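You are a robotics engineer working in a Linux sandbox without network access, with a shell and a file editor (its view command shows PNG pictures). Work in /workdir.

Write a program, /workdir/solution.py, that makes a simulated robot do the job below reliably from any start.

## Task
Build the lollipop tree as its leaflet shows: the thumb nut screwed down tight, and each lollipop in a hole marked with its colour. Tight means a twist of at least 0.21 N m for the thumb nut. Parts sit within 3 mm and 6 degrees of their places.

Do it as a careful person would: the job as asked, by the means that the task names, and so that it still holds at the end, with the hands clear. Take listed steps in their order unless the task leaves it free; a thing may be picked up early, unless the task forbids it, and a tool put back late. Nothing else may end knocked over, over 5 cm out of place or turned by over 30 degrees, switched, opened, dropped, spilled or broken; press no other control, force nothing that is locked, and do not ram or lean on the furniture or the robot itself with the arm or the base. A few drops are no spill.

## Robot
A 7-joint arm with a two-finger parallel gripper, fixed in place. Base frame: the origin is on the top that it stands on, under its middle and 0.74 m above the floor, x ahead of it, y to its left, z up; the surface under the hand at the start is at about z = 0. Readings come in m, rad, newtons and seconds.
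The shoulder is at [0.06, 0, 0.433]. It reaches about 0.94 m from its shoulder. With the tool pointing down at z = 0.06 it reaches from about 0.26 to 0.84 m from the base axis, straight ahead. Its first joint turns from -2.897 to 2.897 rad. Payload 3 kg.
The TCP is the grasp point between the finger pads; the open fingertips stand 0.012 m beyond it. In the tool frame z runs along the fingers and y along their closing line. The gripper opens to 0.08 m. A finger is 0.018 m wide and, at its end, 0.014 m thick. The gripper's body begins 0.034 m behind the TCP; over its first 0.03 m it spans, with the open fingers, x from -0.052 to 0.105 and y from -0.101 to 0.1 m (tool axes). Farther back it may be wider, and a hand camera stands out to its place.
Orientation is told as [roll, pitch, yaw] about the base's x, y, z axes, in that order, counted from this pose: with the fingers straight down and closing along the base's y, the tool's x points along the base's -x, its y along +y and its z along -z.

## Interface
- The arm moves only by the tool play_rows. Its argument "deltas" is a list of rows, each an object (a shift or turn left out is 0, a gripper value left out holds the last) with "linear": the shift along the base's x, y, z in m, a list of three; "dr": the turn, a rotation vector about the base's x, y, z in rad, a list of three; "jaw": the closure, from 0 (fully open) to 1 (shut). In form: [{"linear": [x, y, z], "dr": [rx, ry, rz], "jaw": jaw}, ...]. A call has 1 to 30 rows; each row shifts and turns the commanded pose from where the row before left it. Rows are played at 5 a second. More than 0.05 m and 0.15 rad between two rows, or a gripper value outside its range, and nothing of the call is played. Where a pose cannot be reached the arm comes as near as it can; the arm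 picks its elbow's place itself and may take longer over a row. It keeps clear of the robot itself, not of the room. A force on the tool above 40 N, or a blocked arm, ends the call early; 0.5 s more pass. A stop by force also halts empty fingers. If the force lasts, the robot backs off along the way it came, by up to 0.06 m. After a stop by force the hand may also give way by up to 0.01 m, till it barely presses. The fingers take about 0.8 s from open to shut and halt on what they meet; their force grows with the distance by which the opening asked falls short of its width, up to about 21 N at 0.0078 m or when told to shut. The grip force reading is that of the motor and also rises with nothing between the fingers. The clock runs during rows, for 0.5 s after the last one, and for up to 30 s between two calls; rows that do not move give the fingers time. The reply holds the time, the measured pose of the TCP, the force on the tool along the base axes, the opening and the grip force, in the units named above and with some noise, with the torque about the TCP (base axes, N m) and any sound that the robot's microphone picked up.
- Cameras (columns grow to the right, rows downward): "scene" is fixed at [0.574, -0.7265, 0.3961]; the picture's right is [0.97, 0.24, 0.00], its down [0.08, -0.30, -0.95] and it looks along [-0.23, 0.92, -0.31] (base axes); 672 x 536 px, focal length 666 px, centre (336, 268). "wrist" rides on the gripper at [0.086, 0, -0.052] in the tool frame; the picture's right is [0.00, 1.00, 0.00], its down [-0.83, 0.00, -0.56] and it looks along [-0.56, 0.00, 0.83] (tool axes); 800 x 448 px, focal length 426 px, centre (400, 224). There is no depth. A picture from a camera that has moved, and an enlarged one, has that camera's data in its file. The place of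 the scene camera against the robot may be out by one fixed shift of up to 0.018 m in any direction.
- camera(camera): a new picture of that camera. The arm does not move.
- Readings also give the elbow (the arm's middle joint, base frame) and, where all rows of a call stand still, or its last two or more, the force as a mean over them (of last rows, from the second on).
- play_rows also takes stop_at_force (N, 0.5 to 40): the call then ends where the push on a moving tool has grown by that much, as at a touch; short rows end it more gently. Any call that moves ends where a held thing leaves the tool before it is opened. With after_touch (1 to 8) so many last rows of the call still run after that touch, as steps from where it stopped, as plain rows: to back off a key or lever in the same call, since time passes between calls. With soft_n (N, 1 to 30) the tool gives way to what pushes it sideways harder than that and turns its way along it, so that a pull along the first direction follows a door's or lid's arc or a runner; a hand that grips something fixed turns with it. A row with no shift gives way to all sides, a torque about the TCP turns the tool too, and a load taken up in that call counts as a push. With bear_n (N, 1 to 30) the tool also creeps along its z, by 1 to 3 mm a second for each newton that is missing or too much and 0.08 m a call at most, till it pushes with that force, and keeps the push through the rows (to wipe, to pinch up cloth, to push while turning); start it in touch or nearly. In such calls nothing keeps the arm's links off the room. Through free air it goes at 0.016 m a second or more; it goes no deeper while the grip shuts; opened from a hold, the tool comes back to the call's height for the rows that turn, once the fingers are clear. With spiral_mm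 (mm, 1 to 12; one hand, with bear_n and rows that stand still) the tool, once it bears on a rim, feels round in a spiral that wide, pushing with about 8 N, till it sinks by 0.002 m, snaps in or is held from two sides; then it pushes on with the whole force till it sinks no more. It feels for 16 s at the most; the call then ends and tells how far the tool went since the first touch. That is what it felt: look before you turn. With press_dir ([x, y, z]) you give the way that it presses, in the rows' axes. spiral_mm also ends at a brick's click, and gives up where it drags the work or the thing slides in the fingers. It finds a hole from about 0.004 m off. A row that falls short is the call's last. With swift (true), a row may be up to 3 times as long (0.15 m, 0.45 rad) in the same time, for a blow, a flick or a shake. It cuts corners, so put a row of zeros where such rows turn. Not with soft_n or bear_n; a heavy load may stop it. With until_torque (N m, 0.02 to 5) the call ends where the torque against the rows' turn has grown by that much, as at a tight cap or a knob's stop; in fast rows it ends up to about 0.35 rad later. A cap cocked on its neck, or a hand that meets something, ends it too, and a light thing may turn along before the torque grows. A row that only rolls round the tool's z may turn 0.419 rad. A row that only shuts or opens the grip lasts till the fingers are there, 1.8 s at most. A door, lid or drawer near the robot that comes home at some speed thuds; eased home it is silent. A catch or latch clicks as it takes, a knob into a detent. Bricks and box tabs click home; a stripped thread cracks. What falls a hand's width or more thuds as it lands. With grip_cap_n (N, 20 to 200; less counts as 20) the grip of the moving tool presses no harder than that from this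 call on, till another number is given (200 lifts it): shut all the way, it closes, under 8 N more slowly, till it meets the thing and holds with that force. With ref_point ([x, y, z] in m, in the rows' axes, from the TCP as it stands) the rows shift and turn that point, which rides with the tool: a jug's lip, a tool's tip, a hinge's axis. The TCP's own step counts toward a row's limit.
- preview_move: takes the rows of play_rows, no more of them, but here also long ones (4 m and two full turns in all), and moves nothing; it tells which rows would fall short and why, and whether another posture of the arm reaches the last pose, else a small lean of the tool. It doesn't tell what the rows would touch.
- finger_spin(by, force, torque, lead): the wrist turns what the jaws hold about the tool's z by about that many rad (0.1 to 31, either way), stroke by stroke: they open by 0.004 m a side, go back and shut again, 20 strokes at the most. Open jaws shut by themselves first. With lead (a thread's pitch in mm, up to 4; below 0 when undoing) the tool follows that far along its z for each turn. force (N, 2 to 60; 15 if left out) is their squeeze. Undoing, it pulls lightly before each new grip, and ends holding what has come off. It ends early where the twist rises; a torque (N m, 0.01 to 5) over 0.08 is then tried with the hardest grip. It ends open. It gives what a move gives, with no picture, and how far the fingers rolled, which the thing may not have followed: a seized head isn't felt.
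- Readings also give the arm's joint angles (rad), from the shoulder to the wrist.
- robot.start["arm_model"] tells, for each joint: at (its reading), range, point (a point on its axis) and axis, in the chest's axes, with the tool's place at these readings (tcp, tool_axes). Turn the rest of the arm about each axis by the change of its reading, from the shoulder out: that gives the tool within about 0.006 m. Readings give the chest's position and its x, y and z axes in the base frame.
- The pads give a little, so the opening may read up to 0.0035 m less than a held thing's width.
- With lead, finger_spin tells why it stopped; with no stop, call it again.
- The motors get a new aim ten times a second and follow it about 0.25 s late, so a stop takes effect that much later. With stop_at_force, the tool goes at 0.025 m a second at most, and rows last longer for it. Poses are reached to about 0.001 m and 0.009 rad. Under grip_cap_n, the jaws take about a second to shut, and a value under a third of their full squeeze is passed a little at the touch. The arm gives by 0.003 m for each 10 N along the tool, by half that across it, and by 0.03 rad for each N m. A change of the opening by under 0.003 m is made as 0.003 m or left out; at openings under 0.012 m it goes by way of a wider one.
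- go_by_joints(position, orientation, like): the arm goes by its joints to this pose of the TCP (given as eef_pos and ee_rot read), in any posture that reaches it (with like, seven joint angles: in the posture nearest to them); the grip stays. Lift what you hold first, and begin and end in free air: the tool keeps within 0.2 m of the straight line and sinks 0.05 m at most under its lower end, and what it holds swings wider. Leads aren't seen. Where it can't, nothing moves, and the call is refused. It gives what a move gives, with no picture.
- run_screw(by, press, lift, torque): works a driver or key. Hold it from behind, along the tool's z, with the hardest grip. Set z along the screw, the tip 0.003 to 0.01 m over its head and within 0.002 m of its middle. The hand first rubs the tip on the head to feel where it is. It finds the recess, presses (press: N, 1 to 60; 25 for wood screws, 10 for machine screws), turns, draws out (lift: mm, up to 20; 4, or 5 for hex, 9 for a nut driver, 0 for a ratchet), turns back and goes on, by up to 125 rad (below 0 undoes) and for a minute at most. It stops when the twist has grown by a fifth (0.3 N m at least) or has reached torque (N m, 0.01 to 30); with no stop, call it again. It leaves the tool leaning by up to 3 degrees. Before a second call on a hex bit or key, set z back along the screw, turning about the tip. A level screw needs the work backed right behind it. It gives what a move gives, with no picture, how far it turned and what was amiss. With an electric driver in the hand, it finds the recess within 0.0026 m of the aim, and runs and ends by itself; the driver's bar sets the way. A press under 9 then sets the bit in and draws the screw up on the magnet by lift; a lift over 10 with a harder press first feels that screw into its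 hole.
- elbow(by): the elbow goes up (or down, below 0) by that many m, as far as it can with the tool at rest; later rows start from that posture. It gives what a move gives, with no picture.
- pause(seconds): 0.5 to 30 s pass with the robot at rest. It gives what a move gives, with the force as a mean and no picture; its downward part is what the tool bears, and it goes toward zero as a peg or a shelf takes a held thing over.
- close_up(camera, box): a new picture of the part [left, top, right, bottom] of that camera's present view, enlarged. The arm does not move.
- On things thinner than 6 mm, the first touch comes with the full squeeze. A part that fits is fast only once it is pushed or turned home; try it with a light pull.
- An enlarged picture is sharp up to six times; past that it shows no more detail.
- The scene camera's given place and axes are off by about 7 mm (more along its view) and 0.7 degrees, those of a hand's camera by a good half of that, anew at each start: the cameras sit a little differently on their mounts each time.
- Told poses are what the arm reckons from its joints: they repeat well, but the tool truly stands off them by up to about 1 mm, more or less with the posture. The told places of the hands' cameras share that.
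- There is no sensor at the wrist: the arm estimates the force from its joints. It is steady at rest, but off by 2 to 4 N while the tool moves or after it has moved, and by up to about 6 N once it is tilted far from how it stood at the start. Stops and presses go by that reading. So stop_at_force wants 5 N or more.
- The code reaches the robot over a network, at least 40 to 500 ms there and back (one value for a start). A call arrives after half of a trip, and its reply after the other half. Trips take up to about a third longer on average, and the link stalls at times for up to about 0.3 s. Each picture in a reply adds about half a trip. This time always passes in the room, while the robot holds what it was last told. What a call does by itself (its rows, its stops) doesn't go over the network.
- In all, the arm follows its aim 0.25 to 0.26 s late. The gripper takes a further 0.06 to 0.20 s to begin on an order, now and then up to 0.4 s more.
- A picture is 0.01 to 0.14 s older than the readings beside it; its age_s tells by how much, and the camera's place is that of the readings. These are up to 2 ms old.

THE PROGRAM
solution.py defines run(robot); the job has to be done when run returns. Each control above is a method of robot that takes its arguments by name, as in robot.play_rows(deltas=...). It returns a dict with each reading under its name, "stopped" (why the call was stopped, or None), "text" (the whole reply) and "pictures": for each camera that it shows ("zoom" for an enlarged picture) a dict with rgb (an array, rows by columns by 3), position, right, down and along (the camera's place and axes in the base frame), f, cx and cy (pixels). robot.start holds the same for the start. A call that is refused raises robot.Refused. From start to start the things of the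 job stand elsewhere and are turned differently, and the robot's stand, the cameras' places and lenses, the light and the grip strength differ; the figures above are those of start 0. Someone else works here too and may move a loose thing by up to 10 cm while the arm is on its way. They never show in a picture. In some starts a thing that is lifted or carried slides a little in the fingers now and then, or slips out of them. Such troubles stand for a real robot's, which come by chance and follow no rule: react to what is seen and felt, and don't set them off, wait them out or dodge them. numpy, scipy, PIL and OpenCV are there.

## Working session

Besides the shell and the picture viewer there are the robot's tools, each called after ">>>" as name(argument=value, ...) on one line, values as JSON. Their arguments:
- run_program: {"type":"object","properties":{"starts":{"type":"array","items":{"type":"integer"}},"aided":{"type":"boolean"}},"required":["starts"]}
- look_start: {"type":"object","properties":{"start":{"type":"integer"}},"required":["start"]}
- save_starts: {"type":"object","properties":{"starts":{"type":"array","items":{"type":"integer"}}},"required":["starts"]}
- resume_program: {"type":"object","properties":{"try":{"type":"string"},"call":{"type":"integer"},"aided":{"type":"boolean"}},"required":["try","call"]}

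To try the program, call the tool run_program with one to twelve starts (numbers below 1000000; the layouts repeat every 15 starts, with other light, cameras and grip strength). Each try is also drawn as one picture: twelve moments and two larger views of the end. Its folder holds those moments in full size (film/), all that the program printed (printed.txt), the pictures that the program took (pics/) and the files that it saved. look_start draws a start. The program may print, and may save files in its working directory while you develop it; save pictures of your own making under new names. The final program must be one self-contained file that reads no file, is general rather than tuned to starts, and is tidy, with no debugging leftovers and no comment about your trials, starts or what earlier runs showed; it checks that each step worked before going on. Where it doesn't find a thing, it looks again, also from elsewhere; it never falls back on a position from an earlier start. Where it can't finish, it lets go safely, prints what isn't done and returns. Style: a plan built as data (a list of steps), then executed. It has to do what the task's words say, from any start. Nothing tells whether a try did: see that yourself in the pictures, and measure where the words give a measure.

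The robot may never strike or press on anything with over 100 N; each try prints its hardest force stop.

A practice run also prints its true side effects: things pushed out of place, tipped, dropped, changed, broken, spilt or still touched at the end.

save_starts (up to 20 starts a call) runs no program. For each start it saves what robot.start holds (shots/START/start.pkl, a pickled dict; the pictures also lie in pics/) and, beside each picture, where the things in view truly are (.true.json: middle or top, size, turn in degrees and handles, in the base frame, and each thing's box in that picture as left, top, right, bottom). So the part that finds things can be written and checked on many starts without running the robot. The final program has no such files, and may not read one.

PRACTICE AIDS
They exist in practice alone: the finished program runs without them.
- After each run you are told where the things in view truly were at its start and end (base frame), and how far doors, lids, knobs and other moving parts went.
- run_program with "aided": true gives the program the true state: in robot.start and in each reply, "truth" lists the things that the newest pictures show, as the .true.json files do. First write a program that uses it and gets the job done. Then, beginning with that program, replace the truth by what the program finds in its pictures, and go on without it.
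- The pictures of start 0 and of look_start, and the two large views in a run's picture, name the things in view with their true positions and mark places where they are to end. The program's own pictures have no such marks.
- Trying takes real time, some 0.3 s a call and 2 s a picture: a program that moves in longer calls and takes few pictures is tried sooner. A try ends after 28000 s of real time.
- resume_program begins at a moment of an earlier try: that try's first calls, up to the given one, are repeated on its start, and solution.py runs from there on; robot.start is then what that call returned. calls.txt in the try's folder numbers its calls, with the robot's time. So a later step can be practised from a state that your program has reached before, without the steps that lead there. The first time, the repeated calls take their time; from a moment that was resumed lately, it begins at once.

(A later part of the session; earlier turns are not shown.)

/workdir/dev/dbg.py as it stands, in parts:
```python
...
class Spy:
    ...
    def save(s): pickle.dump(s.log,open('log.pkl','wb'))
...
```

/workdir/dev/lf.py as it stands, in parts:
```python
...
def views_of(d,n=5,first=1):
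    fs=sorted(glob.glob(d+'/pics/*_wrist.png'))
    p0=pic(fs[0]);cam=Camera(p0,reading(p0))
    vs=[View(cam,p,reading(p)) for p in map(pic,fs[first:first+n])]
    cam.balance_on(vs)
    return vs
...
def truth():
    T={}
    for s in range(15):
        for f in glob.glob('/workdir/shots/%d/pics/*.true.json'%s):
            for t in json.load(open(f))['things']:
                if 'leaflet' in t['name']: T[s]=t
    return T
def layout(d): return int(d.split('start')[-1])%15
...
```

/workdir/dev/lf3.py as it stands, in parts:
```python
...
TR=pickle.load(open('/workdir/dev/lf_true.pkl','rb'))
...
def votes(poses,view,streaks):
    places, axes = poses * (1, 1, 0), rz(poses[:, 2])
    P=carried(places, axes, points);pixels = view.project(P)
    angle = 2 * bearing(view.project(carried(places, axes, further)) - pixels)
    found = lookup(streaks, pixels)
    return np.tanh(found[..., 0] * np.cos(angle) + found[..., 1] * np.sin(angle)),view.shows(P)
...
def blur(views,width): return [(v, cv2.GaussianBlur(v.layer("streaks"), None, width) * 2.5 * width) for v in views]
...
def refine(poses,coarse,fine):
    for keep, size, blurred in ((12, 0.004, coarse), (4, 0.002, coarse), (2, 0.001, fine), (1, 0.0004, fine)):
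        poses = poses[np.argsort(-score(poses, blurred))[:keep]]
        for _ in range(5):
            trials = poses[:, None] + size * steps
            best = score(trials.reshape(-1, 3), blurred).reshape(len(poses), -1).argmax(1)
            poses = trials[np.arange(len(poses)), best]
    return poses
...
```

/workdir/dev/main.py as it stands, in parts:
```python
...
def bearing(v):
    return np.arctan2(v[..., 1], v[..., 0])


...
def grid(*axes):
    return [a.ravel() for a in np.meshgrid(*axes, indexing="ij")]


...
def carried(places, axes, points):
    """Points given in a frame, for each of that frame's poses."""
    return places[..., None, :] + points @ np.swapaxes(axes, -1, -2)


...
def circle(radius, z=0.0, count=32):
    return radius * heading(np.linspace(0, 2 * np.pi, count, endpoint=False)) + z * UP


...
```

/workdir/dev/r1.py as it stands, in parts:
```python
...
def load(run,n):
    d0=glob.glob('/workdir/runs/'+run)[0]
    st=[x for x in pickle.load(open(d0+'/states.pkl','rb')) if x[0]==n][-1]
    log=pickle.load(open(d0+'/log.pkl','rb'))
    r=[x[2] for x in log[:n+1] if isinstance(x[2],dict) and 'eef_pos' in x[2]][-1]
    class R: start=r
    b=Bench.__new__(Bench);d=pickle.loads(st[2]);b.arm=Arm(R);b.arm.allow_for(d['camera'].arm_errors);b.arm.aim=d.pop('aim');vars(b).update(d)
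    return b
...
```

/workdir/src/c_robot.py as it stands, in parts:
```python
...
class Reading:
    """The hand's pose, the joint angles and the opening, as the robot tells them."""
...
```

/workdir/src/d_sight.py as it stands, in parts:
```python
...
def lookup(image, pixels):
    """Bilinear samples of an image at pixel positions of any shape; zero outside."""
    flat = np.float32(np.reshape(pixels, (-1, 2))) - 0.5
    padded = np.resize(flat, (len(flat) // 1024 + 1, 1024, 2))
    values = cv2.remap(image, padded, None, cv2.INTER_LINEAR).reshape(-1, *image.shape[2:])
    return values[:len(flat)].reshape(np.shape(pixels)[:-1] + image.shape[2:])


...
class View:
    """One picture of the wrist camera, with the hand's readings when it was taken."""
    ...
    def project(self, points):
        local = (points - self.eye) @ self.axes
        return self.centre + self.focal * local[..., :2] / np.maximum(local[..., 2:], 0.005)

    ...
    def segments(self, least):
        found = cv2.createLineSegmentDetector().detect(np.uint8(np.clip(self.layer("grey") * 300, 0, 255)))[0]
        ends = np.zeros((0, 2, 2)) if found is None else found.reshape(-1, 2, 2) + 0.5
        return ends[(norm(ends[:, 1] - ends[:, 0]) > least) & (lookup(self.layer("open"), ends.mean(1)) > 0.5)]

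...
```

>>> run_program(starts=[173,168,121,71,134], aided=true)

```text
start 173: the program ran to its end; ended at 56 s after 24 calls; force stops 0; side effects: none; picture: runs/062_start173/film.png
truly, at the start (base frame, m): lollipop tree foot middle [0.408, -0.03, 0.079], turned -49.0 degrees; large tier middle [0.257, 0.131, 0.03], turned -58.0 degrees; small tier middle [0.483, -0.198, 0.025], turned 135.0 degrees; red lollipop middle [0.525, 0.054, 0.008], turned 112.0 degrees; yellow lollipop middle [0.151, 0.36, 0.008], turned 96.0 degrees; red lollipop middle [0.332, -0.173, 0.008], turned -117.0 degrees; yellow lollipop middle [0.523, 0.107, 0.008], turned -7.0 degrees; red lollipop middle [0.394, 0.412, 0.008], turned 154.0 degrees; yellow lollipop middle [0.829, -0.08, 0.008], turned 1.0 degrees; red lollipop middle [0.208, 0.307, 0.008], turned 75.0 degrees; yellow lollipop middle [0.693, -0.003, 0.008], turned 35.0 degrees; green lollipop middle [0.615, 0.048, 0.008], turned 92.0 degrees; green lollipop middle [0.763, -0.244, 0.009], turned -127.0 degrees; green lollipop middle [0.557, -0.141, 0.009], turned -62.0 degrees; green lollipop middle [0.478, 0.184, 0.009], turned 40.0 degrees; thumb nut middle [0.548, -0.367, 0.013], turned 77.0 degrees
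truly, at the end (base frame, m): lollipop tree foot middle [0.408, -0.03, 0.079], turned -49.0 degrees; large tier middle [0.257, 0.131, 0.03], turned -58.0 degrees; small tier middle [0.483, -0.198, 0.025], turned 135.0 degrees; red lollipop middle [0.525, 0.054, 0.008], turned 112.0 degrees; yellow lollipop middle [0.151, 0.36, 0.008], turned 96.0 degrees; red lollipop middle [0.332, -0.173, 0.008], turned -117.0 degrees; yellow lollipop middle [0.523, 0.107, 0.008], turned -7.0 degrees; red lollipop middle [0.394, 0.412, 0.008], turned 154.0 degrees; yellow lollipop middle [0.829, -0.08, 0.008], turned 1.0 degrees; red lollipop middle [0.208, 0.307, 0.008], turned 75.0 degrees; yellow lollipop middle [0.693, -0.003, 0.008], turned 35.0 degrees; green lollipop middle [0.615, 0.048, 0.008], turned 92.0 degrees; green lollipop middle [0.763, -0.244, 0.009], turned -127.0 degrees; green lollipop middle [0.557, -0.141, 0.009], turned -62.0 degrees; green lollipop middle [0.478, 0.184, 0.009], turned 40.0 degrees; thumb nut middle [0.548, -0.367, 0.013], turned 77.0 degrees
6 [0.557 0.177 5.503] [(0, 0), (0, 0), (10, 20), (22, 66), (6, 34), (60, 125)] [-0.07 -0.58  0.36  2.52  0.21  1.18 -0.22]

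start 168: the program ran to its end; ended at 55 s after 24 calls; force stops 0; side effects: none; picture: runs/062_start168/film.png
truly, at the start (base frame, m): lollipop tree foot middle [0.317, -0.159, 0.079], turned 35.0 degrees; large tier middle [0.244, 0.176, 0.03], turned -45.0 degrees; small tier middle [0.506, -0.278, 0.025], turned -118.0 degrees; red lollipop middle [0.513, -0.049, 0.009], turned -94.0 degrees; yellow lollipop middle [0.17, 0.371, 0.009], turned -104.0 degrees; red lollipop middle [0.526, 0.156, 0.008], turned 68.0 degrees; yellow lollipop middle [0.622, 0.021, 0.008], turned 74.0 degrees; red lollipop middle [0.374, 0.079, 0.008], turned -24.0 degrees; yellow lollipop middle [0.781, -0.092, 0.008], turned -177.0 degrees; red lollipop middle [0.422, 0.032, 0.008], turned 112.0 degrees; yellow lollipop middle [0.432, -0.051, 0.008], turned -95.0 degrees; green lollipop middle [0.79, -0.205, 0.008], turned -163.0 degrees; green lollipop middle [0.495, 0.111, 0.008], turned 34.0 degrees; green lollipop middle [0.681, -0.259, 0.008], turned -28.0 degrees; green lollipop middle [0.487, 0.007, 0.008], turned 57.0 degrees; thumb nut middle [0.271, -0.028, 0.013], turned 75.0 degrees
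truly, at the end (base frame, m): lollipop tree foot middle [0.317, -0.159, 0.079], turned 35.0 degrees; large tier middle [0.244, 0.176, 0.03], turned -45.0 degrees; small tier middle [0.506, -0.278, 0.025], turned -118.0 degrees; red lollipop middle [0.513, -0.049, 0.009], turned -94.0 degrees; yellow lollipop middle [0.17, 0.371, 0.009], turned -104.0 degrees; red lollipop middle [0.526, 0.156, 0.008], turned 68.0 degrees; yellow lollipop middle [0.622, 0.021, 0.008], turned 74.0 degrees; red lollipop middle [0.374, 0.079, 0.008], turned -24.0 degrees; yellow lollipop middle [0.781, -0.092, 0.008], turned -177.0 degrees; red lollipop middle [0.422, 0.032, 0.008], turned 112.0 degrees; yellow lollipop middle [0.432, -0.051, 0.008], turned -95.0 degrees; green lollipop middle [0.79, -0.205, 0.008], turned -163.0 degrees; green lollipop middle [0.495, 0.111, 0.008], turned 34.0 degrees; green lollipop middle [0.681, -0.259, 0.008], turned -28.0 degrees; green lollipop middle [0.487, 0.007, 0.008], turned 57.0 degrees; thumb nut middle [0.271, -0.028, 0.013], turned 75.0 degrees
6 [0.573 0.18  5.488] [(0, 0), (0, 0), (6, 12), (20, 59), (10, 29), (56, 124)] [-0.09 -0.59  0.38  2.52  0.22  1.18 -0.25]

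start 121: the program crashed; ended at 119 s after 44 calls; force stops 0; side effects: none; picture: runs/062_start121/film.png
truly, at the start (base frame, m): lollipop tree foot middle [0.224, -0.268, 0.079], turned -80.0 degrees; large tier middle [0.24, -0.068, 0.03], turned -96.0 degrees; small tier middle [0.037, -0.453, 0.025], turned -178.0 degrees; red lollipop middle [0.245, -0.441, 0.008], turned -35.0 degrees; yellow lollipop middle [0.422, 0.085, 0.008], turned 103.0 degrees; red lollipop middle [0.399, -0.356, 0.008], turned -11.0 degrees; yellow lollipop middle [0.112, -0.628, 0.009], turned -14.0 degrees; red lollipop middle [0.391, -0.222, 0.008], turned 94.0 degrees; yellow lollipop middle [0.424, -0.617, 0.008], turned -67.0 degrees; red lollipop middle [0.509, 0.051, 0.008], turned 54.0 degrees; yellow lollipop middle [0.241, -0.716, 0.008], turned -111.0 degrees; green lollipop middle [0.182, -0.548, 0.008], turned -48.0 degrees; green lollipop middle [0.507, -0.523, 0.009], turned 12.0 degrees; green lollipop middle [0.248, -0.336, 0.008], turned 87.0 degrees; green lollipop middle [0.287, 0.086, 0.009], turned 158.0 degrees; thumb nut middle [0.187, -0.433, 0.013], turned 22.0 degrees
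truly, at the end (base frame, m): lollipop tree foot middle [0.224, -0.268, 0.079], turned -80.0 degrees; large tier middle [0.24, -0.068, 0.03], turned -96.0 degrees; small tier middle [0.037, -0.453, 0.025], turned -178.0 degrees; red lollipop middle [0.245, -0.441, 0.008], turned -35.0 degrees; yellow lollipop middle [0.422, 0.085, 0.008], turned 103.0 degrees; red lollipop middle [0.399, -0.356, 0.008], turned -11.0 degrees; yellow lollipop middle [0.112, -0.628, 0.009], turned -14.0 degrees; red lollipop middle [0.391, -0.222, 0.008], turned 94.0 degrees; yellow lollipop middle [0.424, -0.617, 0.008], turned -67.0 degrees; red lollipop middle [0.509, 0.051, 0.008], turned 54.0 degrees; yellow lollipop middle [0.241, -0.716, 0.008], turned -111.0 degrees; green lollipop middle [0.182, -0.548, 0.008], turned -48.0 degrees; green lollipop middle [0.507, -0.523, 0.009], turned 12.0 degrees; green lollipop middle [0.248, -0.336, 0.008], turned 87.0 degrees; green lollipop middle [0.287, 0.086, 0.009], turned 158.0 degrees; thumb nut middle [0.187, -0.433, 0.013], turned 22.0 degrees
Traceback (most recent call last):
  File "solution.py", line 11, in run
    vs=b.look_around();p=np.array([[*b.leaflet[0][:2],b.leaflet[1]]])
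  File "/workdir/dev/main.py", line 1732, in look_around
    raise Trouble("the leaflet was not found")
main.Trouble: the leaflet was not found

start 71: the program ran to its end; ended at 60 s after 23 calls; force stops 0; side effects: none; picture: runs/062_start71/film.png
truly, at the start (base frame, m): lollipop tree foot middle [0.289, -0.264, 0.079], turned -79.0 degrees; large tier middle [0.293, -0.036, 0.03], turned -80.0 degrees; small tier middle [0.114, -0.422, 0.025], turned -131.0 degrees; red lollipop middle [0.133, -0.582, 0.009], turned 141.0 degrees; yellow lollipop middle [0.527, 0.096, 0.008], turned 128.0 degrees; red lollipop middle [0.267, -0.397, 0.008], turned -86.0 degrees; yellow lollipop middle [0.535, -0.543, 0.008], turned -72.0 degrees; red lollipop middle [0.412, -0.27, 0.008], turned -18.0 degrees; yellow lollipop middle [0.465, -0.403, 0.008], turned -56.0 degrees; red lollipop middle [0.547, -0.004, 0.008], turned -49.0 degrees; yellow lollipop middle [0.245, -0.475, 0.008], turned -114.0 degrees; green lollipop middle [0.255, -0.668, 0.008], turned -130.0 degrees; green lollipop middle [0.317, -0.504, 0.031], turned -70.0 degrees; green lollipop middle [0.435, -0.63, 0.009], turned 46.0 degrees; green lollipop middle [0.467, -0.24, 0.009], turned 106.0 degrees; thumb nut middle [0.108, -0.307, 0.013], turned -142.0 degrees
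truly, at the end (base frame, m): lollipop tree foot middle [0.289, -0.264, 0.079], turned -79.0 degrees; large tier middle [0.293, -0.036, 0.03], turned -80.0 degrees; small tier middle [0.114, -0.422, 0.025], turned -131.0 degrees; red lollipop middle [0.133, -0.582, 0.009], turned 141.0 degrees; yellow lollipop middle [0.527, 0.096, 0.008], turned 128.0 degrees; red lollipop middle [0.267, -0.397, 0.008], turned -86.0 degrees; yellow lollipop middle [0.535, -0.543, 0.008], turned -72.0 degrees; red lollipop middle [0.412, -0.27, 0.008], turned -18.0 degrees; yellow lollipop middle [0.465, -0.403, 0.008], turned -56.0 degrees; red lollipop middle [0.547, -0.004, 0.008], turned -49.0 degrees; yellow lollipop middle [0.245, -0.475, 0.008], turned -114.0 degrees; green lollipop middle [0.255, -0.668, 0.008], turned -130.0 degrees; green lollipop middle [0.317, -0.504, 0.031], turned -70.0 degrees; green lollipop middle [0.435, -0.63, 0.009], turned 46.0 degrees; green lollipop middle [0.467, -0.24, 0.009], turned 106.0 degrees; thumb nut middle [0.108, -0.307, 0.013], turned -142.0 degrees
6 [ 0.528 -0.268  4.714] [(0, 0), (0, 0), (12, 45), (25, 75), (11, 26), (49, 124)] [-0.78 -0.56  0.23  2.52  0.13  1.17 -0.18]

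start 134: the program ran to its end; ended at 42 s after 21 calls; force stops 0; side effects: none; picture: runs/062_start134/film.png
truly, at the start (base frame, m): lollipop tree foot middle [0.354, 0.098, 0.079], turned -25.0 degrees; large tier middle [0.498, 0.265, 0.03], turned -145.0 degrees; small tier middle [0.222, -0.05, 0.025], turned 20.0 degrees; red lollipop middle [0.278, -0.288, 0.052], turned -17.0 degrees; yellow lollipop middle [0.795, 0.243, 0.008], turned 46.0 degrees; red lollipop middle [0.435, -0.26, 0.008], turned -124.0 degrees; yellow lollipop middle [0.381, -0.362, 0.008], turned -103.0 degrees; red lollipop middle [0.507, -0.146, 0.008], turned -120.0 degrees; yellow lollipop middle [0.488, -0.174, 0.008], turned -107.0 degrees; red lollipop middle [0.795, 0.065, 0.008], turned -12.0 degrees; yellow lollipop middle [0.334, -0.424, 0.008], turned 155.0 degrees; green lollipop middle [0.446, -0.067, 0.008], turned -11.0 degrees; green lollipop middle [0.118, -0.197, 0.008], turned -62.0 degrees; green lollipop middle [0.524, 0.019, 0.008], turned 26.0 degrees; green lollipop middle [0.591, -0.07, 0.008], turned -36.0 degrees; thumb nut middle [0.384, -0.286, 0.013], turned 123.0 degrees
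truly, at the end (base frame, m): lollipop tree foot middle [0.354, 0.098, 0.079], turned -25.0 degrees; large tier middle [0.498, 0.265, 0.03], turned -145.0 degrees; small tier middle [0.222, -0.05, 0.025], turned 20.0 degrees; red lollipop middle [0.278, -0.288, 0.052], turned -17.0 degrees; yellow lollipop middle [0.795, 0.243, 0.008], turned 46.0 degrees; red lollipop middle [0.435, -0.26, 0.008], turned -124.0 degrees; yellow lollipop middle [0.381, -0.362, 0.008], turned -103.0 degrees; red lollipop middle [0.507, -0.146, 0.008], turned -120.0 degrees; yellow lollipop middle [0.488, -0.174, 0.008], turned -107.0 degrees; red lollipop middle [0.795, 0.065, 0.008], turned -12.0 degrees; yellow lollipop middle [0.334, -0.424, 0.008], turned 155.0 degrees; green lollipop middle [0.446, -0.067, 0.008], turned -11.0 degrees; green lollipop middle [0.118, -0.197, 0.008], turned -62.0 degrees; green lollipop middle [0.524, 0.019, 0.008], turned 26.0 degrees; green lollipop middle [0.591, -0.07, 0.008], turned -36.0 degrees; thumb nut middle [0.384, -0.286, 0.013], turned 123.0 degrees
6 [ 0.612 -0.146 -2.363] [(0, 0), (10, 36), (47, 97), (16, 103), (0, 0), (55, 122)] [-0.42 -0.55  0.15  2.53  0.08  1.16 -0.11]
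```

```bash
cd /workdir/dev && cat > lf5.py <<'EOF'
from lf3 import *
ims=[]
for d,k in (('062_start121',6),('062_start71',6)):
    vs=views_of('/workdir/runs/'+d,6);v=vs[-1];t=TR[layout(d)]
    c,f=blur([v],4.0),blur([v],1.5)
    p=refine(t+np.column_stack(grid(*[(-1,0,1)]*3))*(0.006,0.006,0.02),c,f)
    vo,s=votes(p,*f[0]);print(d,p,vo.sum())
    im=cv2.resize(v.rgb,None,fx=2,fy=2,interpolation=cv2.INTER_CUBIC)
    for a,b in v.segments(14): cv2.line(im,np.int32(2*a),np.int32(2*b),(0,0,255),1)
    for q,w in zip(v.project(carried(p*(1,1,0),rz(p[:,2]),points))[0],vo[0]): cv2.circle(im,np.int32(2*q),3,(0,255,0) if w>0.4 else (255,0,0),-1)
    ims.append(im[330:,250:1350])
Image.fromarray(np.vstack(ims)).save('t.png')
EOF
python3 lf5.py
```

```text
062_start121 [[ 0.484 -0.256 -1.572]] 43.91188734396083
062_start71 [[ 0.528 -0.267 -1.57 ]] 49.942917568331715
```

View /workdir/dev/t.png

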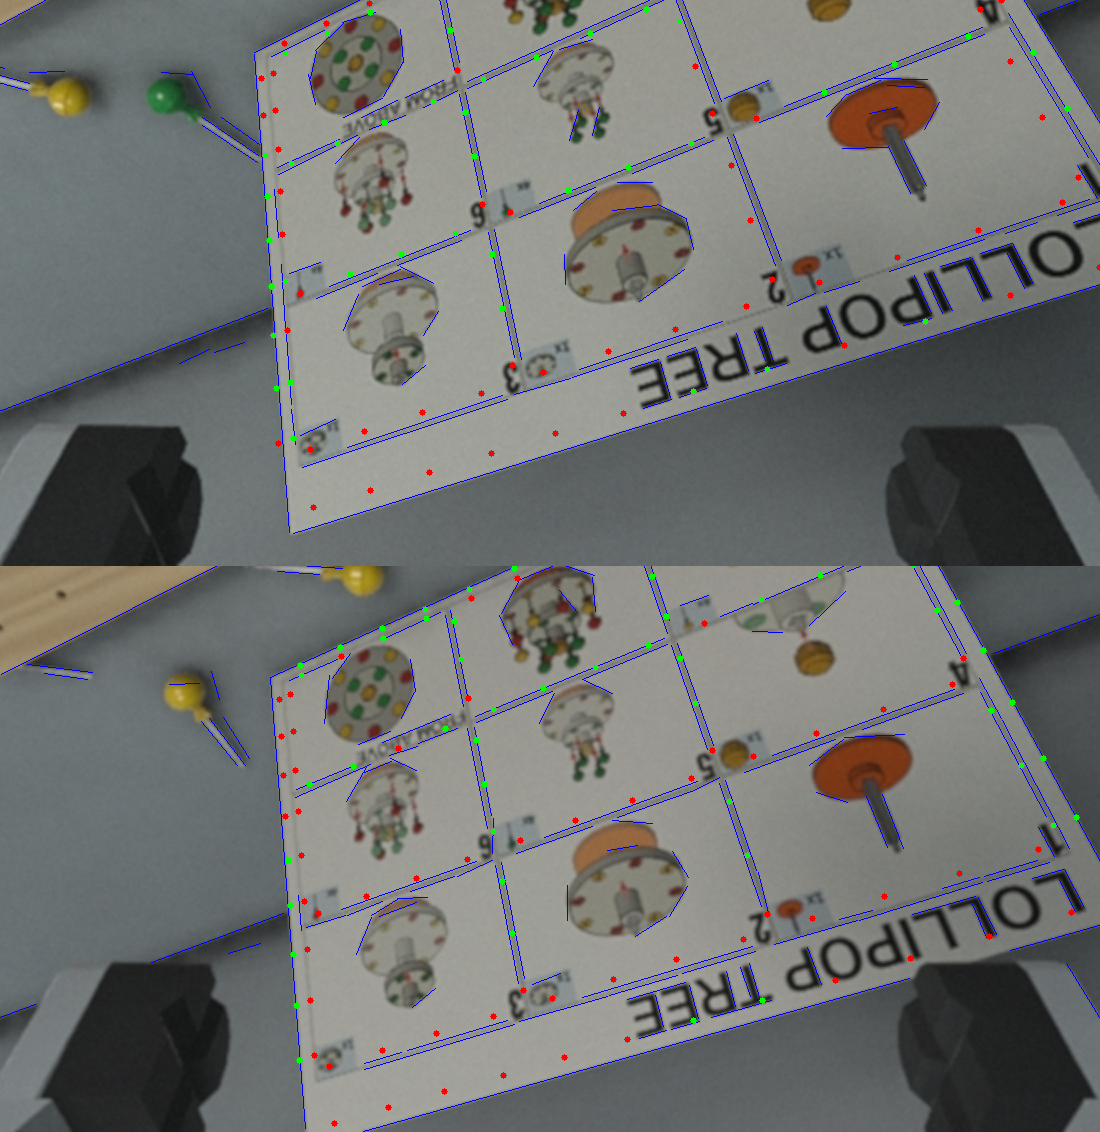

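```bash
cd /workdir/dev && cat > lf6.py <<'EOF'
from lf3 import *
from scipy.optimize import minimize
print(truth()[4])
def model(x):
    slope,z0,sc,w=x
    def sp(a,u): return np.stack(np.broadcast_arrays(a*w,u*sc*np.cos(slope),z0+u*sc*np.sin(slope)),-1)
    l=grid(np.linspace(-0.19, 0.19, 12), rows);r=grid(columns_, np.linspace(0.02, 0.26, 9))
    return np.vstack([sp(*l),sp(*r)]),np.vstack([sp(l[0]+.01,l[1]),sp(r[0],r[1]+.01)])
def sc(x,bl):
    P,F=model(x[3:]);pl,ax=np.array([[x[0],x[1],0]]),rz(np.array([x[2]]));t=0
    for v,s in bl:
        px=v.project(carried(pl,ax,P));an=2*bearing(v.project(carried(pl,ax,F))-px);fd=lookup(s,px)
        t+=np.tanh(fd[...,0]*np.cos(an)+fd[...,1]*np.sin(an)).sum()
    return t
for d in sorted(glob.glob('/workdir/runs/04[349]_start*'))[:12]:
    log=pickle.load(open(d+'/log.pkl','rb'));sts=pickle.load(open(d+'/states.pkl','rb'))
    st=[s for s in sts if s[0]>20][0];b=pickle.loads(st[2]);cam=b['camera'];vs=[]
    for n,k,r in log[:st[0]]:
        if isinstance(r,dict) and 'eef_pos' in r: rd=Reading.of(r)
        if n=='camera': vs.append(View(cam,r['pictures']['wrist'],rd))
    vs=vs[:11];x=np.array([*b['leaflet'][0][:2],b['leaflet'][1],SHEET_SLOPE,0,1,1]);S=np.array([.003,.003,.01,.02,.003,.015,.015])
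    f=blur(vs,1.5);s0=sc(x,f)
    for w in (4,2.5,1.5):
        bl=blur(vs,w);x=x+S*minimize(lambda u:-sc(x+S*u,bl),np.zeros(7),method='Powell',options=dict(xtol=.02,ftol=1e-3)).x
    print(d[-8:],'%.0f -> %.0f'%(s0,sc(x,f)),'slope %.1f z0 %.1f scale %.3f w %.3f'%(np.degrees(x[3]),x[4]*1e3,x[5],x[6]),'level %.1f'%(cam.arm_errors.level*1e3),'shift',(x[:2]-b['leaflet'][0][:2])*1e3@rz(x[2])[:2,:2],cam.shift*1e3)
EOF
python3 lf6.py
```

```text
{'name': 'lollipop tree leaflet', 'centre': [0.6, -0.275, 0.133], 'size': [0.42, 0.193, 0.265], 'yaw': -135.0, 'tilt': 0, 'foot_top_z': [0.0, 0.265], 'box': [355, 123, 556, 299]}
start121 135 -> 161 slope 60.1 z0 3.0 scale 1.012 w 1.003 level -1.1 shift [ 0.527 -1.977] [ 0.441 -2.58   4.5  ]
start122 205 -> 294 slope 60.2 z0 3.3 scale 1.013 w 1.002 level -1.2 shift [-0.036 -2.291] [-0.875  2.02   1.346]
start123 198 -> 228 slope 59.9 z0 3.1 scale 1.013 w 1.002 level -0.8 shift [ 0.188 -2.479] [-3.745 -1.158  3.418]
start125 216 -> 285 slope 60.1 z0 3.3 scale 1.012 w 1.003 level -0.7 shift [ 0.312 -2.041] [-4.187  1.202  3.363]
start126 247 -> 331 slope 60.5 z0 2.5 scale 1.014 w 1.002 level -1.3 shift [ 0.159 -2.096] [ 2.203  1.914 -1.262]
start127 220 -> 282 slope 60.2 z0 3.4 scale 1.012 w 1.003 level -0.4 shift [ 0.109 -2.073] [-1.18   3.834 -0.209]
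start128 196 -> 261 slope 59.9 z0 4.5 scale 1.010 w 1.001 level -0.5 shift [ 0.117 -2.477] [-1.285  0.431  6.249]
start130 198 -> 270 slope 60.1 z0 3.6 scale 1.013 w 1.001 level -0.7 shift [ 0.069 -2.12 ] [ 2.049 -1.92   1.741]
start131 219 -> 277 slope 60.4 z0 3.1 scale 1.014 w 1.003 level -0.9 shift [-0.    -2.376] [ 1.531 -3.449 -1.996]
start133 176 -> 199 slope 61.1 z0 2.9 scale 1.007 w 1.003 level -0.9 shift [ 0.19  -2.578] [-2.336  0.075  4.745]
start142 256 -> 310 slope 60.1 z0 2.8 scale 1.013 w 1.003 level -1.4 shift [ 0.129 -2.08 ] [ -4.228  -0.39  -11.041]
start149 228 -> 298 slope 59.9 z0 3.6 scale 1.010 w 1.002 level -1.1 shift [-0.246 -2.564] [ 0.698 -2.023 -3.861]
```

```bash
cd /workdir; ls; ls dev src; grep -n "SHEET_\|sheet_point" src/*.py
```

```text
dev
pics
runs
shots
solution.py
src
start0
dev:
__pycache__
at.sh
bench0.pkl
bench1.pkl
bench10.pkl
bench11.pkl
bench12.pkl
bench13.pkl
bench14.pkl
bench2.pkl
bench3.pkl
bench4.pkl
bench5.pkl
bench6.pkl
bench7.pkl
bench8.pkl
bench9.pkl
build.sh
c1.py
c2.py
c3.py
c4.py
c5.py
c6.py
c7.py
c8.py
col.py
dbg.py
ev.sh
exp_first.py
exp_nut.py
exp_pull.py
exp_turn.py
fake.py
feas.py
feas2.py
final
g1.py
g2.py
g3.py
g4.py
g5.py
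g6.py
g7.py
g8.py
g9.py
good_038.py
good_041.py
good_043.py
good_050.py
good_055.py
good_060.py
h.py
held.py
j1.py
j2.py
j3.py
j4.py
j5.py
kin.py
kin0.py
ld.py
lf.py
lf2.py
lf3.py
lf4.py
lf5.py
lf6.py
lf_0.pkl
lf_1.pkl
lf_true.pkl
lint.py
m1.py
m2.py
m3.py
m4.py
m5.py
m_scene0.png
m_scene1.png
m_scene2.png
m_wrist0.png
m_wrist1.png
m_wrist2.png
main.py
maps.png
maps.py
mont.py
off.py
ov.py
own.py
pr.sh
r1.py
r2.py
r3.py
r4.py
r5.py
r6.py
s1.py
s2.py
s3.py
sc0.npy
sim.py
sub.py
t.png
t1.py
t2.png
t2.py
t3.png
t3.py
t4.py
tile.py
tips.py
trace_.py
vis.py
why.py
world0.pkl
world1.pkl
world10.pkl
world11.pkl
world12.pkl
world13.pkl
world14.pkl
world2.pkl
world3.pkl
world4.pkl
world5.pkl
world6.pkl
world7.pkl
world8.pkl
world9.pkl
wrapper.py
xs.sh

src:
a_head.py
b_arm.py
c_robot.py
d_sight.py
e_things.py
f_find.py
g_bench.py
h_plan.py
i_hand.py
j_steps.py
src/a_head.py:43:SHEET_WIDTH, SHEET_LENGTH, SHEET_SLOPE, SHEET_DEPTH = 0.42, 0.297, rad(62), 0.195
src/a_head.py:45:SHEET_ROWS, SHEET_COLUMNS = (0.0, 0.008, 0.094, 0.181, 0.268, 0.297), (-0.21, -0.2, -0.067, 0.067, 0.2, 0.21)
src/d_sight.py:148:def sheet_point(across, up):
src/d_sight.py:149:    return np.stack(np.broadcast_arrays(across, up * np.cos(SHEET_SLOPE), up * np.sin(SHEET_SLOPE)), -1)
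src/d_sight.py:154:    top = sheet_point(0.0, SHEET_LENGTH)
src/d_sight.py:155:    front = sheet_point(0.0, SHEET_LENGTH / 2), np.array([SHEET_WIDTH / 2, SHEET_LENGTH / 2, 0.002]), rx(SHEET_SLOPE)
src/d_sight.py:157:    back = span((-SHEET_WIDTH / 2, SHEET_WIDTH / 2), (top[1] - 0.005, SHEET_DEPTH), (0, top[2]))
src/d_sight.py:158:    bounds = (span((-3, 3), (SHEET_DEPTH, 1), (0, 3)), span((-2, -BENCH_SIDE), (-0.65, 1), (0, 3)),
src/d_sight.py:172:    rows, columns_ = np.array(SHEET_ROWS), np.array(SHEET_COLUMNS)
src/d_sight.py:173:    level = sheet_point(*grid(np.linspace(-0.19, 0.19, 12), rows))
src/d_sight.py:174:    rising = sheet_point(*grid(columns_, np.linspace(0.02, 0.26, 9)))
src/d_sight.py:176:    further = np.vstack([level + sheet_point(0.01, 0), rising + sheet_point(0, 0.01)])
src/d_sight.py:196:            a, b = (view.on_level(ends[k, end], up * np.sin(SHEET_SLOPE)) for end in (0, 1))
src/d_sight.py:198:            poses = (a + b) / 2 - (rz(yaw) @ sheet_point(across, up)[..., None])[..., 0]
src/f_find.py:18:        across, ahead = np.meshgrid(np.arange(-BENCH_SIDE, BENCH_SIDE, CELL), np.arange(-0.68, SHEET_DEPTH, CELL))
```

```bash
cd /workdir; sed -n 1,70p src/a_head.py; sed -n 140,240p src/d_sight.py; cat dev/lf6.py; cat dev/lf4.py; cat dev/lf.py
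```

```text
"""Builds the lollipop tree: two tiers on the post, the thumb nut, then twelve lollipops."""
from collections import Counter
from contextlib import contextmanager, suppress
from dataclasses import dataclass, field, replace
from functools import lru_cache, partial
from itertools import islice, pairwise, product
from typing import Callable

import cv2
import numpy as np
from scipy.spatial.transform import Rotation

UP = np.array([0.0, 0.0, 1.0])
rad = np.radians


class Trouble(Exception):
    """An attempt did not work out."""


class NoWay(Trouble):
    """No free way was found for a move."""


def need(means, what):
    if not means:
        raise NoWay(f"there is no way to {what}")
    return means


# ---------------------------------------------------------------- the kit (metres)

FOOT_RADIUS, FOOT_THICKNESS, COLLAR_RADIUS, COLLAR_TOP = 0.066, 0.016, 0.022, 0.035
POST_SIDE, POST_SHOULDER, STUD_TOP = 0.014, 0.141, 0.158
DISC_THICKNESS, MARK_RADIUS = 0.0195, 0.010
NUT_RADIUS, NUT_MIDDLE, NUT_SEAT = 0.0165, 0.013, 0.145
BORE_RADIUS, THREAD_LENGTH, THREAD_PITCH_MM = 0.004, 0.0075, 1.25
NUT_PROFILE = (0.011, 0.0), (0.0156, 0.007), (0.0156, 0.0201), (0.0108, 0.0252)
HEAD_RADIUS, BELT_RADIUS, STICK_RADIUS, STICK_REACH = 0.0127, 0.0134, 0.0019, 0.0805
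HEAD_HEIGHT, HOLE_DEPTH, TWIST = 0.0129, 0.016, ((0.003, 0.0175), (0.0062, 0.0255))
BLOCK_LENGTH, BLOCK_HEIGHT, BLOCK_PITCH = 0.22, 0.028, 0.055
BLOCK_WIDTHS = {"wide block": 0.11, "long block": 0.055}
SHEET_WIDTH, SHEET_LENGTH, SHEET_SLOPE, SHEET_DEPTH = 0.42, 0.297, rad(62), 0.195
BENCH_SIDE = 0.58
SHEET_ROWS, SHEET_COLUMNS = (0.0, 0.008, 0.094, 0.181, 0.268, 0.297), (-0.21, -0.2, -0.067, 0.067, 0.2, 0.21)


@dataclass(frozen=True)
class TierKind:
    radius: float
    height: float
    hub: float
    ring: float
    seat: float
    marks: tuple  # colour and angle from a flat of the square bore


LOLLIPOP_COLOURS = ("green", "red", "yellow")
TIERS = {
    "large tier": TierKind(0.09, 0.06, 0.017, 0.077, 0.035,
                           tuple(("yellow" if k % 2 else "red", k * np.pi / 4) for k in range(8))),
    "small tier": TierKind(0.05, 0.05, 0.016, 0.038, 0.095,
                           tuple(("green", k * np.pi / 4) for k in (1, 3, 5, 7))),
}


# ---------------------------------------------------------------- small geometry

def norm(v):
    return np.linalg.norm(v, axis=-1)
        for a, b in self.segments(14):
            angle = 2 * float(bearing(b - a))
            cv2.line(image, np.int32(16 * a - 8), np.int32(16 * b - 8), (np.cos(angle), np.sin(angle)), 1, 8, 4)
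        return image


# ---------------------------------------------------------------- the leaflet

def sheet_point(across, up):
    return np.stack(np.broadcast_arrays(across, up * np.cos(SHEET_SLOPE), up * np.sin(SHEET_SLOPE)), -1)


def leaflet_shape(place, yaw):
    """The leaflet on its easel, with the walls and the neighbouring work place that bound the bench."""
    top = sheet_point(0.0, SHEET_LENGTH)
    front = sheet_point(0.0, SHEET_LENGTH / 2), np.array([SHEET_WIDTH / 2, SHEET_LENGTH / 2, 0.002]), rx(SHEET_SLOPE)
    filling = front[0] - 0.012 * front[2][:, 2], front[1] + (0, -0.008, 0.01), front[2]
    back = span((-SHEET_WIDTH / 2, SHEET_WIDTH / 2), (top[1] - 0.005, SHEET_DEPTH), (0, top[2]))
    bounds = (span((-3, 3), (SHEET_DEPTH, 1), (0, 3)), span((-2, -BENCH_SIDE), (-0.65, 1), (0, 3)),
              span((BENCH_SIDE, 2), (-0.65, 1), (0, 0.22)))
    front, back, *others = (placed(box, place, rz(yaw)) for box in (front, back, filling, *bounds))
    return Shape.edged(front) + Shape([back, *others])


def leaves_room_for_robot(poses):
    """Whether a leaflet at each pose (x, y, heading) has the robot's stand in front of it and clear of the walls."""
    across, ahead, _ = np.einsum("ni,nij->jn", -poses * (1, 1, 0), rz(poses[:, 2]))
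    return (ahead < -0.25) & (across > 0.15 - BENCH_SIDE)


def find_leaflet(views, guess=None, least=45):
    """Place of the middle of the leaflet's lower edge and its heading, from its outline and printed grid."""
    rows, columns_ = np.array(SHEET_ROWS), np.array(SHEET_COLUMNS)
    level = sheet_point(*grid(np.linspace(-0.19, 0.19, 12), rows))
    rising = sheet_point(*grid(columns_, np.linspace(0.02, 0.26, 9)))
    points = np.vstack([level, rising])
    further = np.vstack([level + sheet_point(0.01, 0), rising + sheet_point(0, 0.01)])

    def score(poses, blurred):
        places, axes, total = poses * (1, 1, 0), rz(poses[:, 2]), 0
        for view, streaks in blurred:
            pixels = view.project(carried(places, axes, points))
            angle = 2 * bearing(view.project(carried(places, axes, further)) - pixels)
            found = lookup(streaks, pixels)
            total = total + np.tanh(found[..., 0] * np.cos(angle) + found[..., 1] * np.sin(angle)).sum(1)
        return total

    def blur(width):
        return [(v, cv2.GaussianBlur(v.layer("streaks"), None, width) * 2.5 * width) for v in views]

    coarse, fine, starts = blur(4.0), blur(1.5), [] if guess is None else [[(*guess[0][:2], guess[1])]]
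    for view, streaks in coarse if guess is None else ():
        ends = view.segments(45)
        ends = ends[np.argsort(-norm(ends[:, 1] - ends[:, 0]))[:25]]
        if len(ends):
            k, up, across = grid(np.arange(len(ends)), rows, np.arange(-0.19, 0.2, 0.012))
            a, b = (view.on_level(ends[k, end], up * np.sin(SHEET_SLOPE)) for end in (0, 1))
            yaw = bearing(b - a) + np.pi * (np.cross(b - a, a - SHOULDER)[:, 2] < 0)
            poses = (a + b) / 2 - (rz(yaw) @ sheet_point(across, up)[..., None])[..., 0]
            poses[:, 2] = yaw
            poses = poses[leaves_room_for_robot(poses)]
            if len(poses):
                starts.append(poses[np.argsort(-score(poses, [(view, streaks)]))[:60]])
    if not starts:
        raise Trouble("the leaflet is not in view")
    poses = np.vstack(starts)
    steps = np.column_stack(grid(*[(-1, 0, 1)] * 3)) * (1, 1, 4)
    for keep, size, blurred in ((12, 0.004, coarse), (4, 0.002, coarse), (2, 0.001, fine), (1, 0.0004, fine)):
        poses = poses[np.argsort(-score(poses, blurred))[:keep]]
        for _ in range(5):
            trials = poses[:, None] + size * steps
            best = score(trials.reshape(-1, 3), blurred).reshape(len(poses), -1).argmax(1)
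            poses = trials[np.arange(len(poses)), best]
    if score(poses, fine)[0] < least:
        raise Trouble("the leaflet is not in view")
    return at_height(poses[0], 0.0), poses[0, 2]


from lf3 import *
from scipy.optimize import minimize
print(truth()[4])
def model(x):
    slope,z0,sc,w=x
    def sp(a,u): return np.stack(np.broadcast_arrays(a*w,u*sc*np.cos(slope),z0+u*sc*np.sin(slope)),-1)
    l=grid(np.linspace(-0.19, 0.19, 12), rows);r=grid(columns_, np.linspace(0.02, 0.26, 9))
    return np.vstack([sp(*l),sp(*r)]),np.vstack([sp(l[0]+.01,l[1]),sp(r[0],r[1]+.01)])
def sc(x,bl):
    P,F=model(x[3:]);pl,ax=np.array([[x[0],x[1],0]]),rz(np.array([x[2]]));t=0
    for v,s in bl:
        px=v.project(carried(pl,ax,P));an=2*bearing(v.project(carried(pl,ax,F))-px);fd=lookup(s,px)
        t+=np.tanh(fd[...,0]*np.cos(an)+fd[...,1]*np.sin(an)).sum()
    return t
for d in sorted(glob.glob('/workdir/runs/04[349]_start*'))[:12]:
    log=pickle.load(open(d+'/log.pkl','rb'));sts=pickle.load(open(d+'/states.pkl','rb'))
    st=[s for s in sts if s[0]>20][0];b=pickle.loads(st[2]);cam=b['camera'];vs=[]
    for n,k,r in log[:st[0]]:
        if isinstance(r,dict) and 'eef_pos' in r: rd=Reading.of(r)
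        if n=='camera': vs.append(View(cam,r['pictures']['wrist'],rd))
    vs=vs[:11];x=np.array([*b['leaflet'][0][:2],b['leaflet'][1],SHEET_SLOPE,0,1,1]);S=np.array([.003,.003,.01,.02,.003,.015,.015])
    f=blur(vs,1.5);s0=sc(x,f)
    for w in (4,2.5,1.5):
        bl=blur(vs,w);x=x+S*minimize(lambda u:-sc(x+S*u,bl),np.zeros(7),method='Powell',options=dict(xtol=.02,ftol=1e-3)).x
    print(d[-8:],'%.0f -> %.0f'%(s0,sc(x,f)),'slope %.1f z0 %.1f scale %.3f w %.3f'%(np.degrees(x[3]),x[4]*1e3,x[5],x[6]),'level %.1f'%(cam.arm_errors.level*1e3),'shift',(x[:2]-b['leaflet'][0][:2])*1e3@rz(x[2])[:2,:2],cam.shift*1e3)
from lf3 import *
R={}
part=int(sys.argv[1])
for d in tries()[part::2]:
    vs=views_of(d);c,f=blur(vs,4.0),blur(vs,1.5);t=TR[layout(d)]
    S=[]
    for view, streaks in c:
        ends = view.segments(45)
        ends = ends[np.argsort(-norm(ends[:, 1] - ends[:, 0]))[:25]]
        if len(ends):
            k, up, across = grid(np.arange(len(ends)), rows, np.arange(-0.19, 0.2, 0.012))
            a, b = (view.on_level(ends[k, end], up * np.sin(SHEET_SLOPE)) for end in (0, 1))
            yaw = bearing(b - a) + np.pi * (np.cross(b - a, a - SHOULDER)[:, 2] < 0)
            poses = (a + b) / 2 - (rz(yaw) @ sheet_point(across, up)[..., None])[..., 0]
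            poses[:, 2] = yaw
            poses=poses[leaves_room_for_robot(poses)]
            if len(poses):S.append(poses[np.argsort(-score(poses, [(view, streaks)]))[:60]])
    S=np.vstack(S)
    far=S[norm(S[:,:2]-t[:2])>0.2];fp=refine(far,c,f);bp=refine(S,c,f)
    R[d]=dict(best=(bp[0],feats(bp,f)),far=(fp[0],feats(fp,f)),ok=bool(near(bp,t)[0]))
pickle.dump(R,open('lf_%d.pkl'%part,'wb'))
"""offline access to the look-around pictures of all tries"""
import sys,glob,json,os,re,pickle
sys.path.insert(0,'/workdir/dev')
import main as M
from main import *
from PIL import Image
np.set_printoptions(precision=3,suppress=True,linewidth=200)
SEAT=np.array([0.086,0,-0.052]);FACING=np.column_stack([[0,1,0],unit(np.array([-0.83,0,-0.56])),unit(np.array([-0.56,0,0.83]))])
def pic(f):
    j=json.load(open(f[:-3]+'json'));j['rgb']=np.array(Image.open(f).convert('RGB'));return j
def reading(p,gap=0.08):
    eye,facing=told_pose(p);axes=facing@FACING.T
    return Reading(eye-axes@SEAT,axes,np.zeros(7),gap)
def views_of(d,n=5,first=1):
    fs=sorted(glob.glob(d+'/pics/*_wrist.png'))
    p0=pic(fs[0]);cam=Camera(p0,reading(p0))
    vs=[View(cam,p,reading(p)) for p in map(pic,fs[first:first+n])]
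    cam.balance_on(vs)
    return vs
def tries():
    out=[]
    for d in sorted(glob.glob('/workdir/runs/*_start*')):
        fs=sorted(glob.glob(d+'/pics/*_wrist.json'))
        if len(fs)>=6 and fs[0].endswith('000_wrist.json') and all(abs(json.load(open(f))['position'][2]-0.51)<0.01 for f in fs[1:6]): out.append(d)
    return out
def truth():
    T={}
    for s in range(15):
        for f in glob.glob('/workdir/shots/%d/pics/*.true.json'%s):
            for t in json.load(open(f))['things']:
                if 'leaflet' in t['name']: T[s]=t
    return T
def layout(d): return int(d.split('start')[-1])%15
if __name__=='__main__':
    print(len(tries()));T=truth()
    for s in T: print(s,T[s]['centre'],T[s]['yaw'])
    vs=views_of('/workdir/runs/060_start173');print(find_leaflet(vs))
    vs=views_of('/workdir/runs/054_start158');print(find_leaflet(vs))
```

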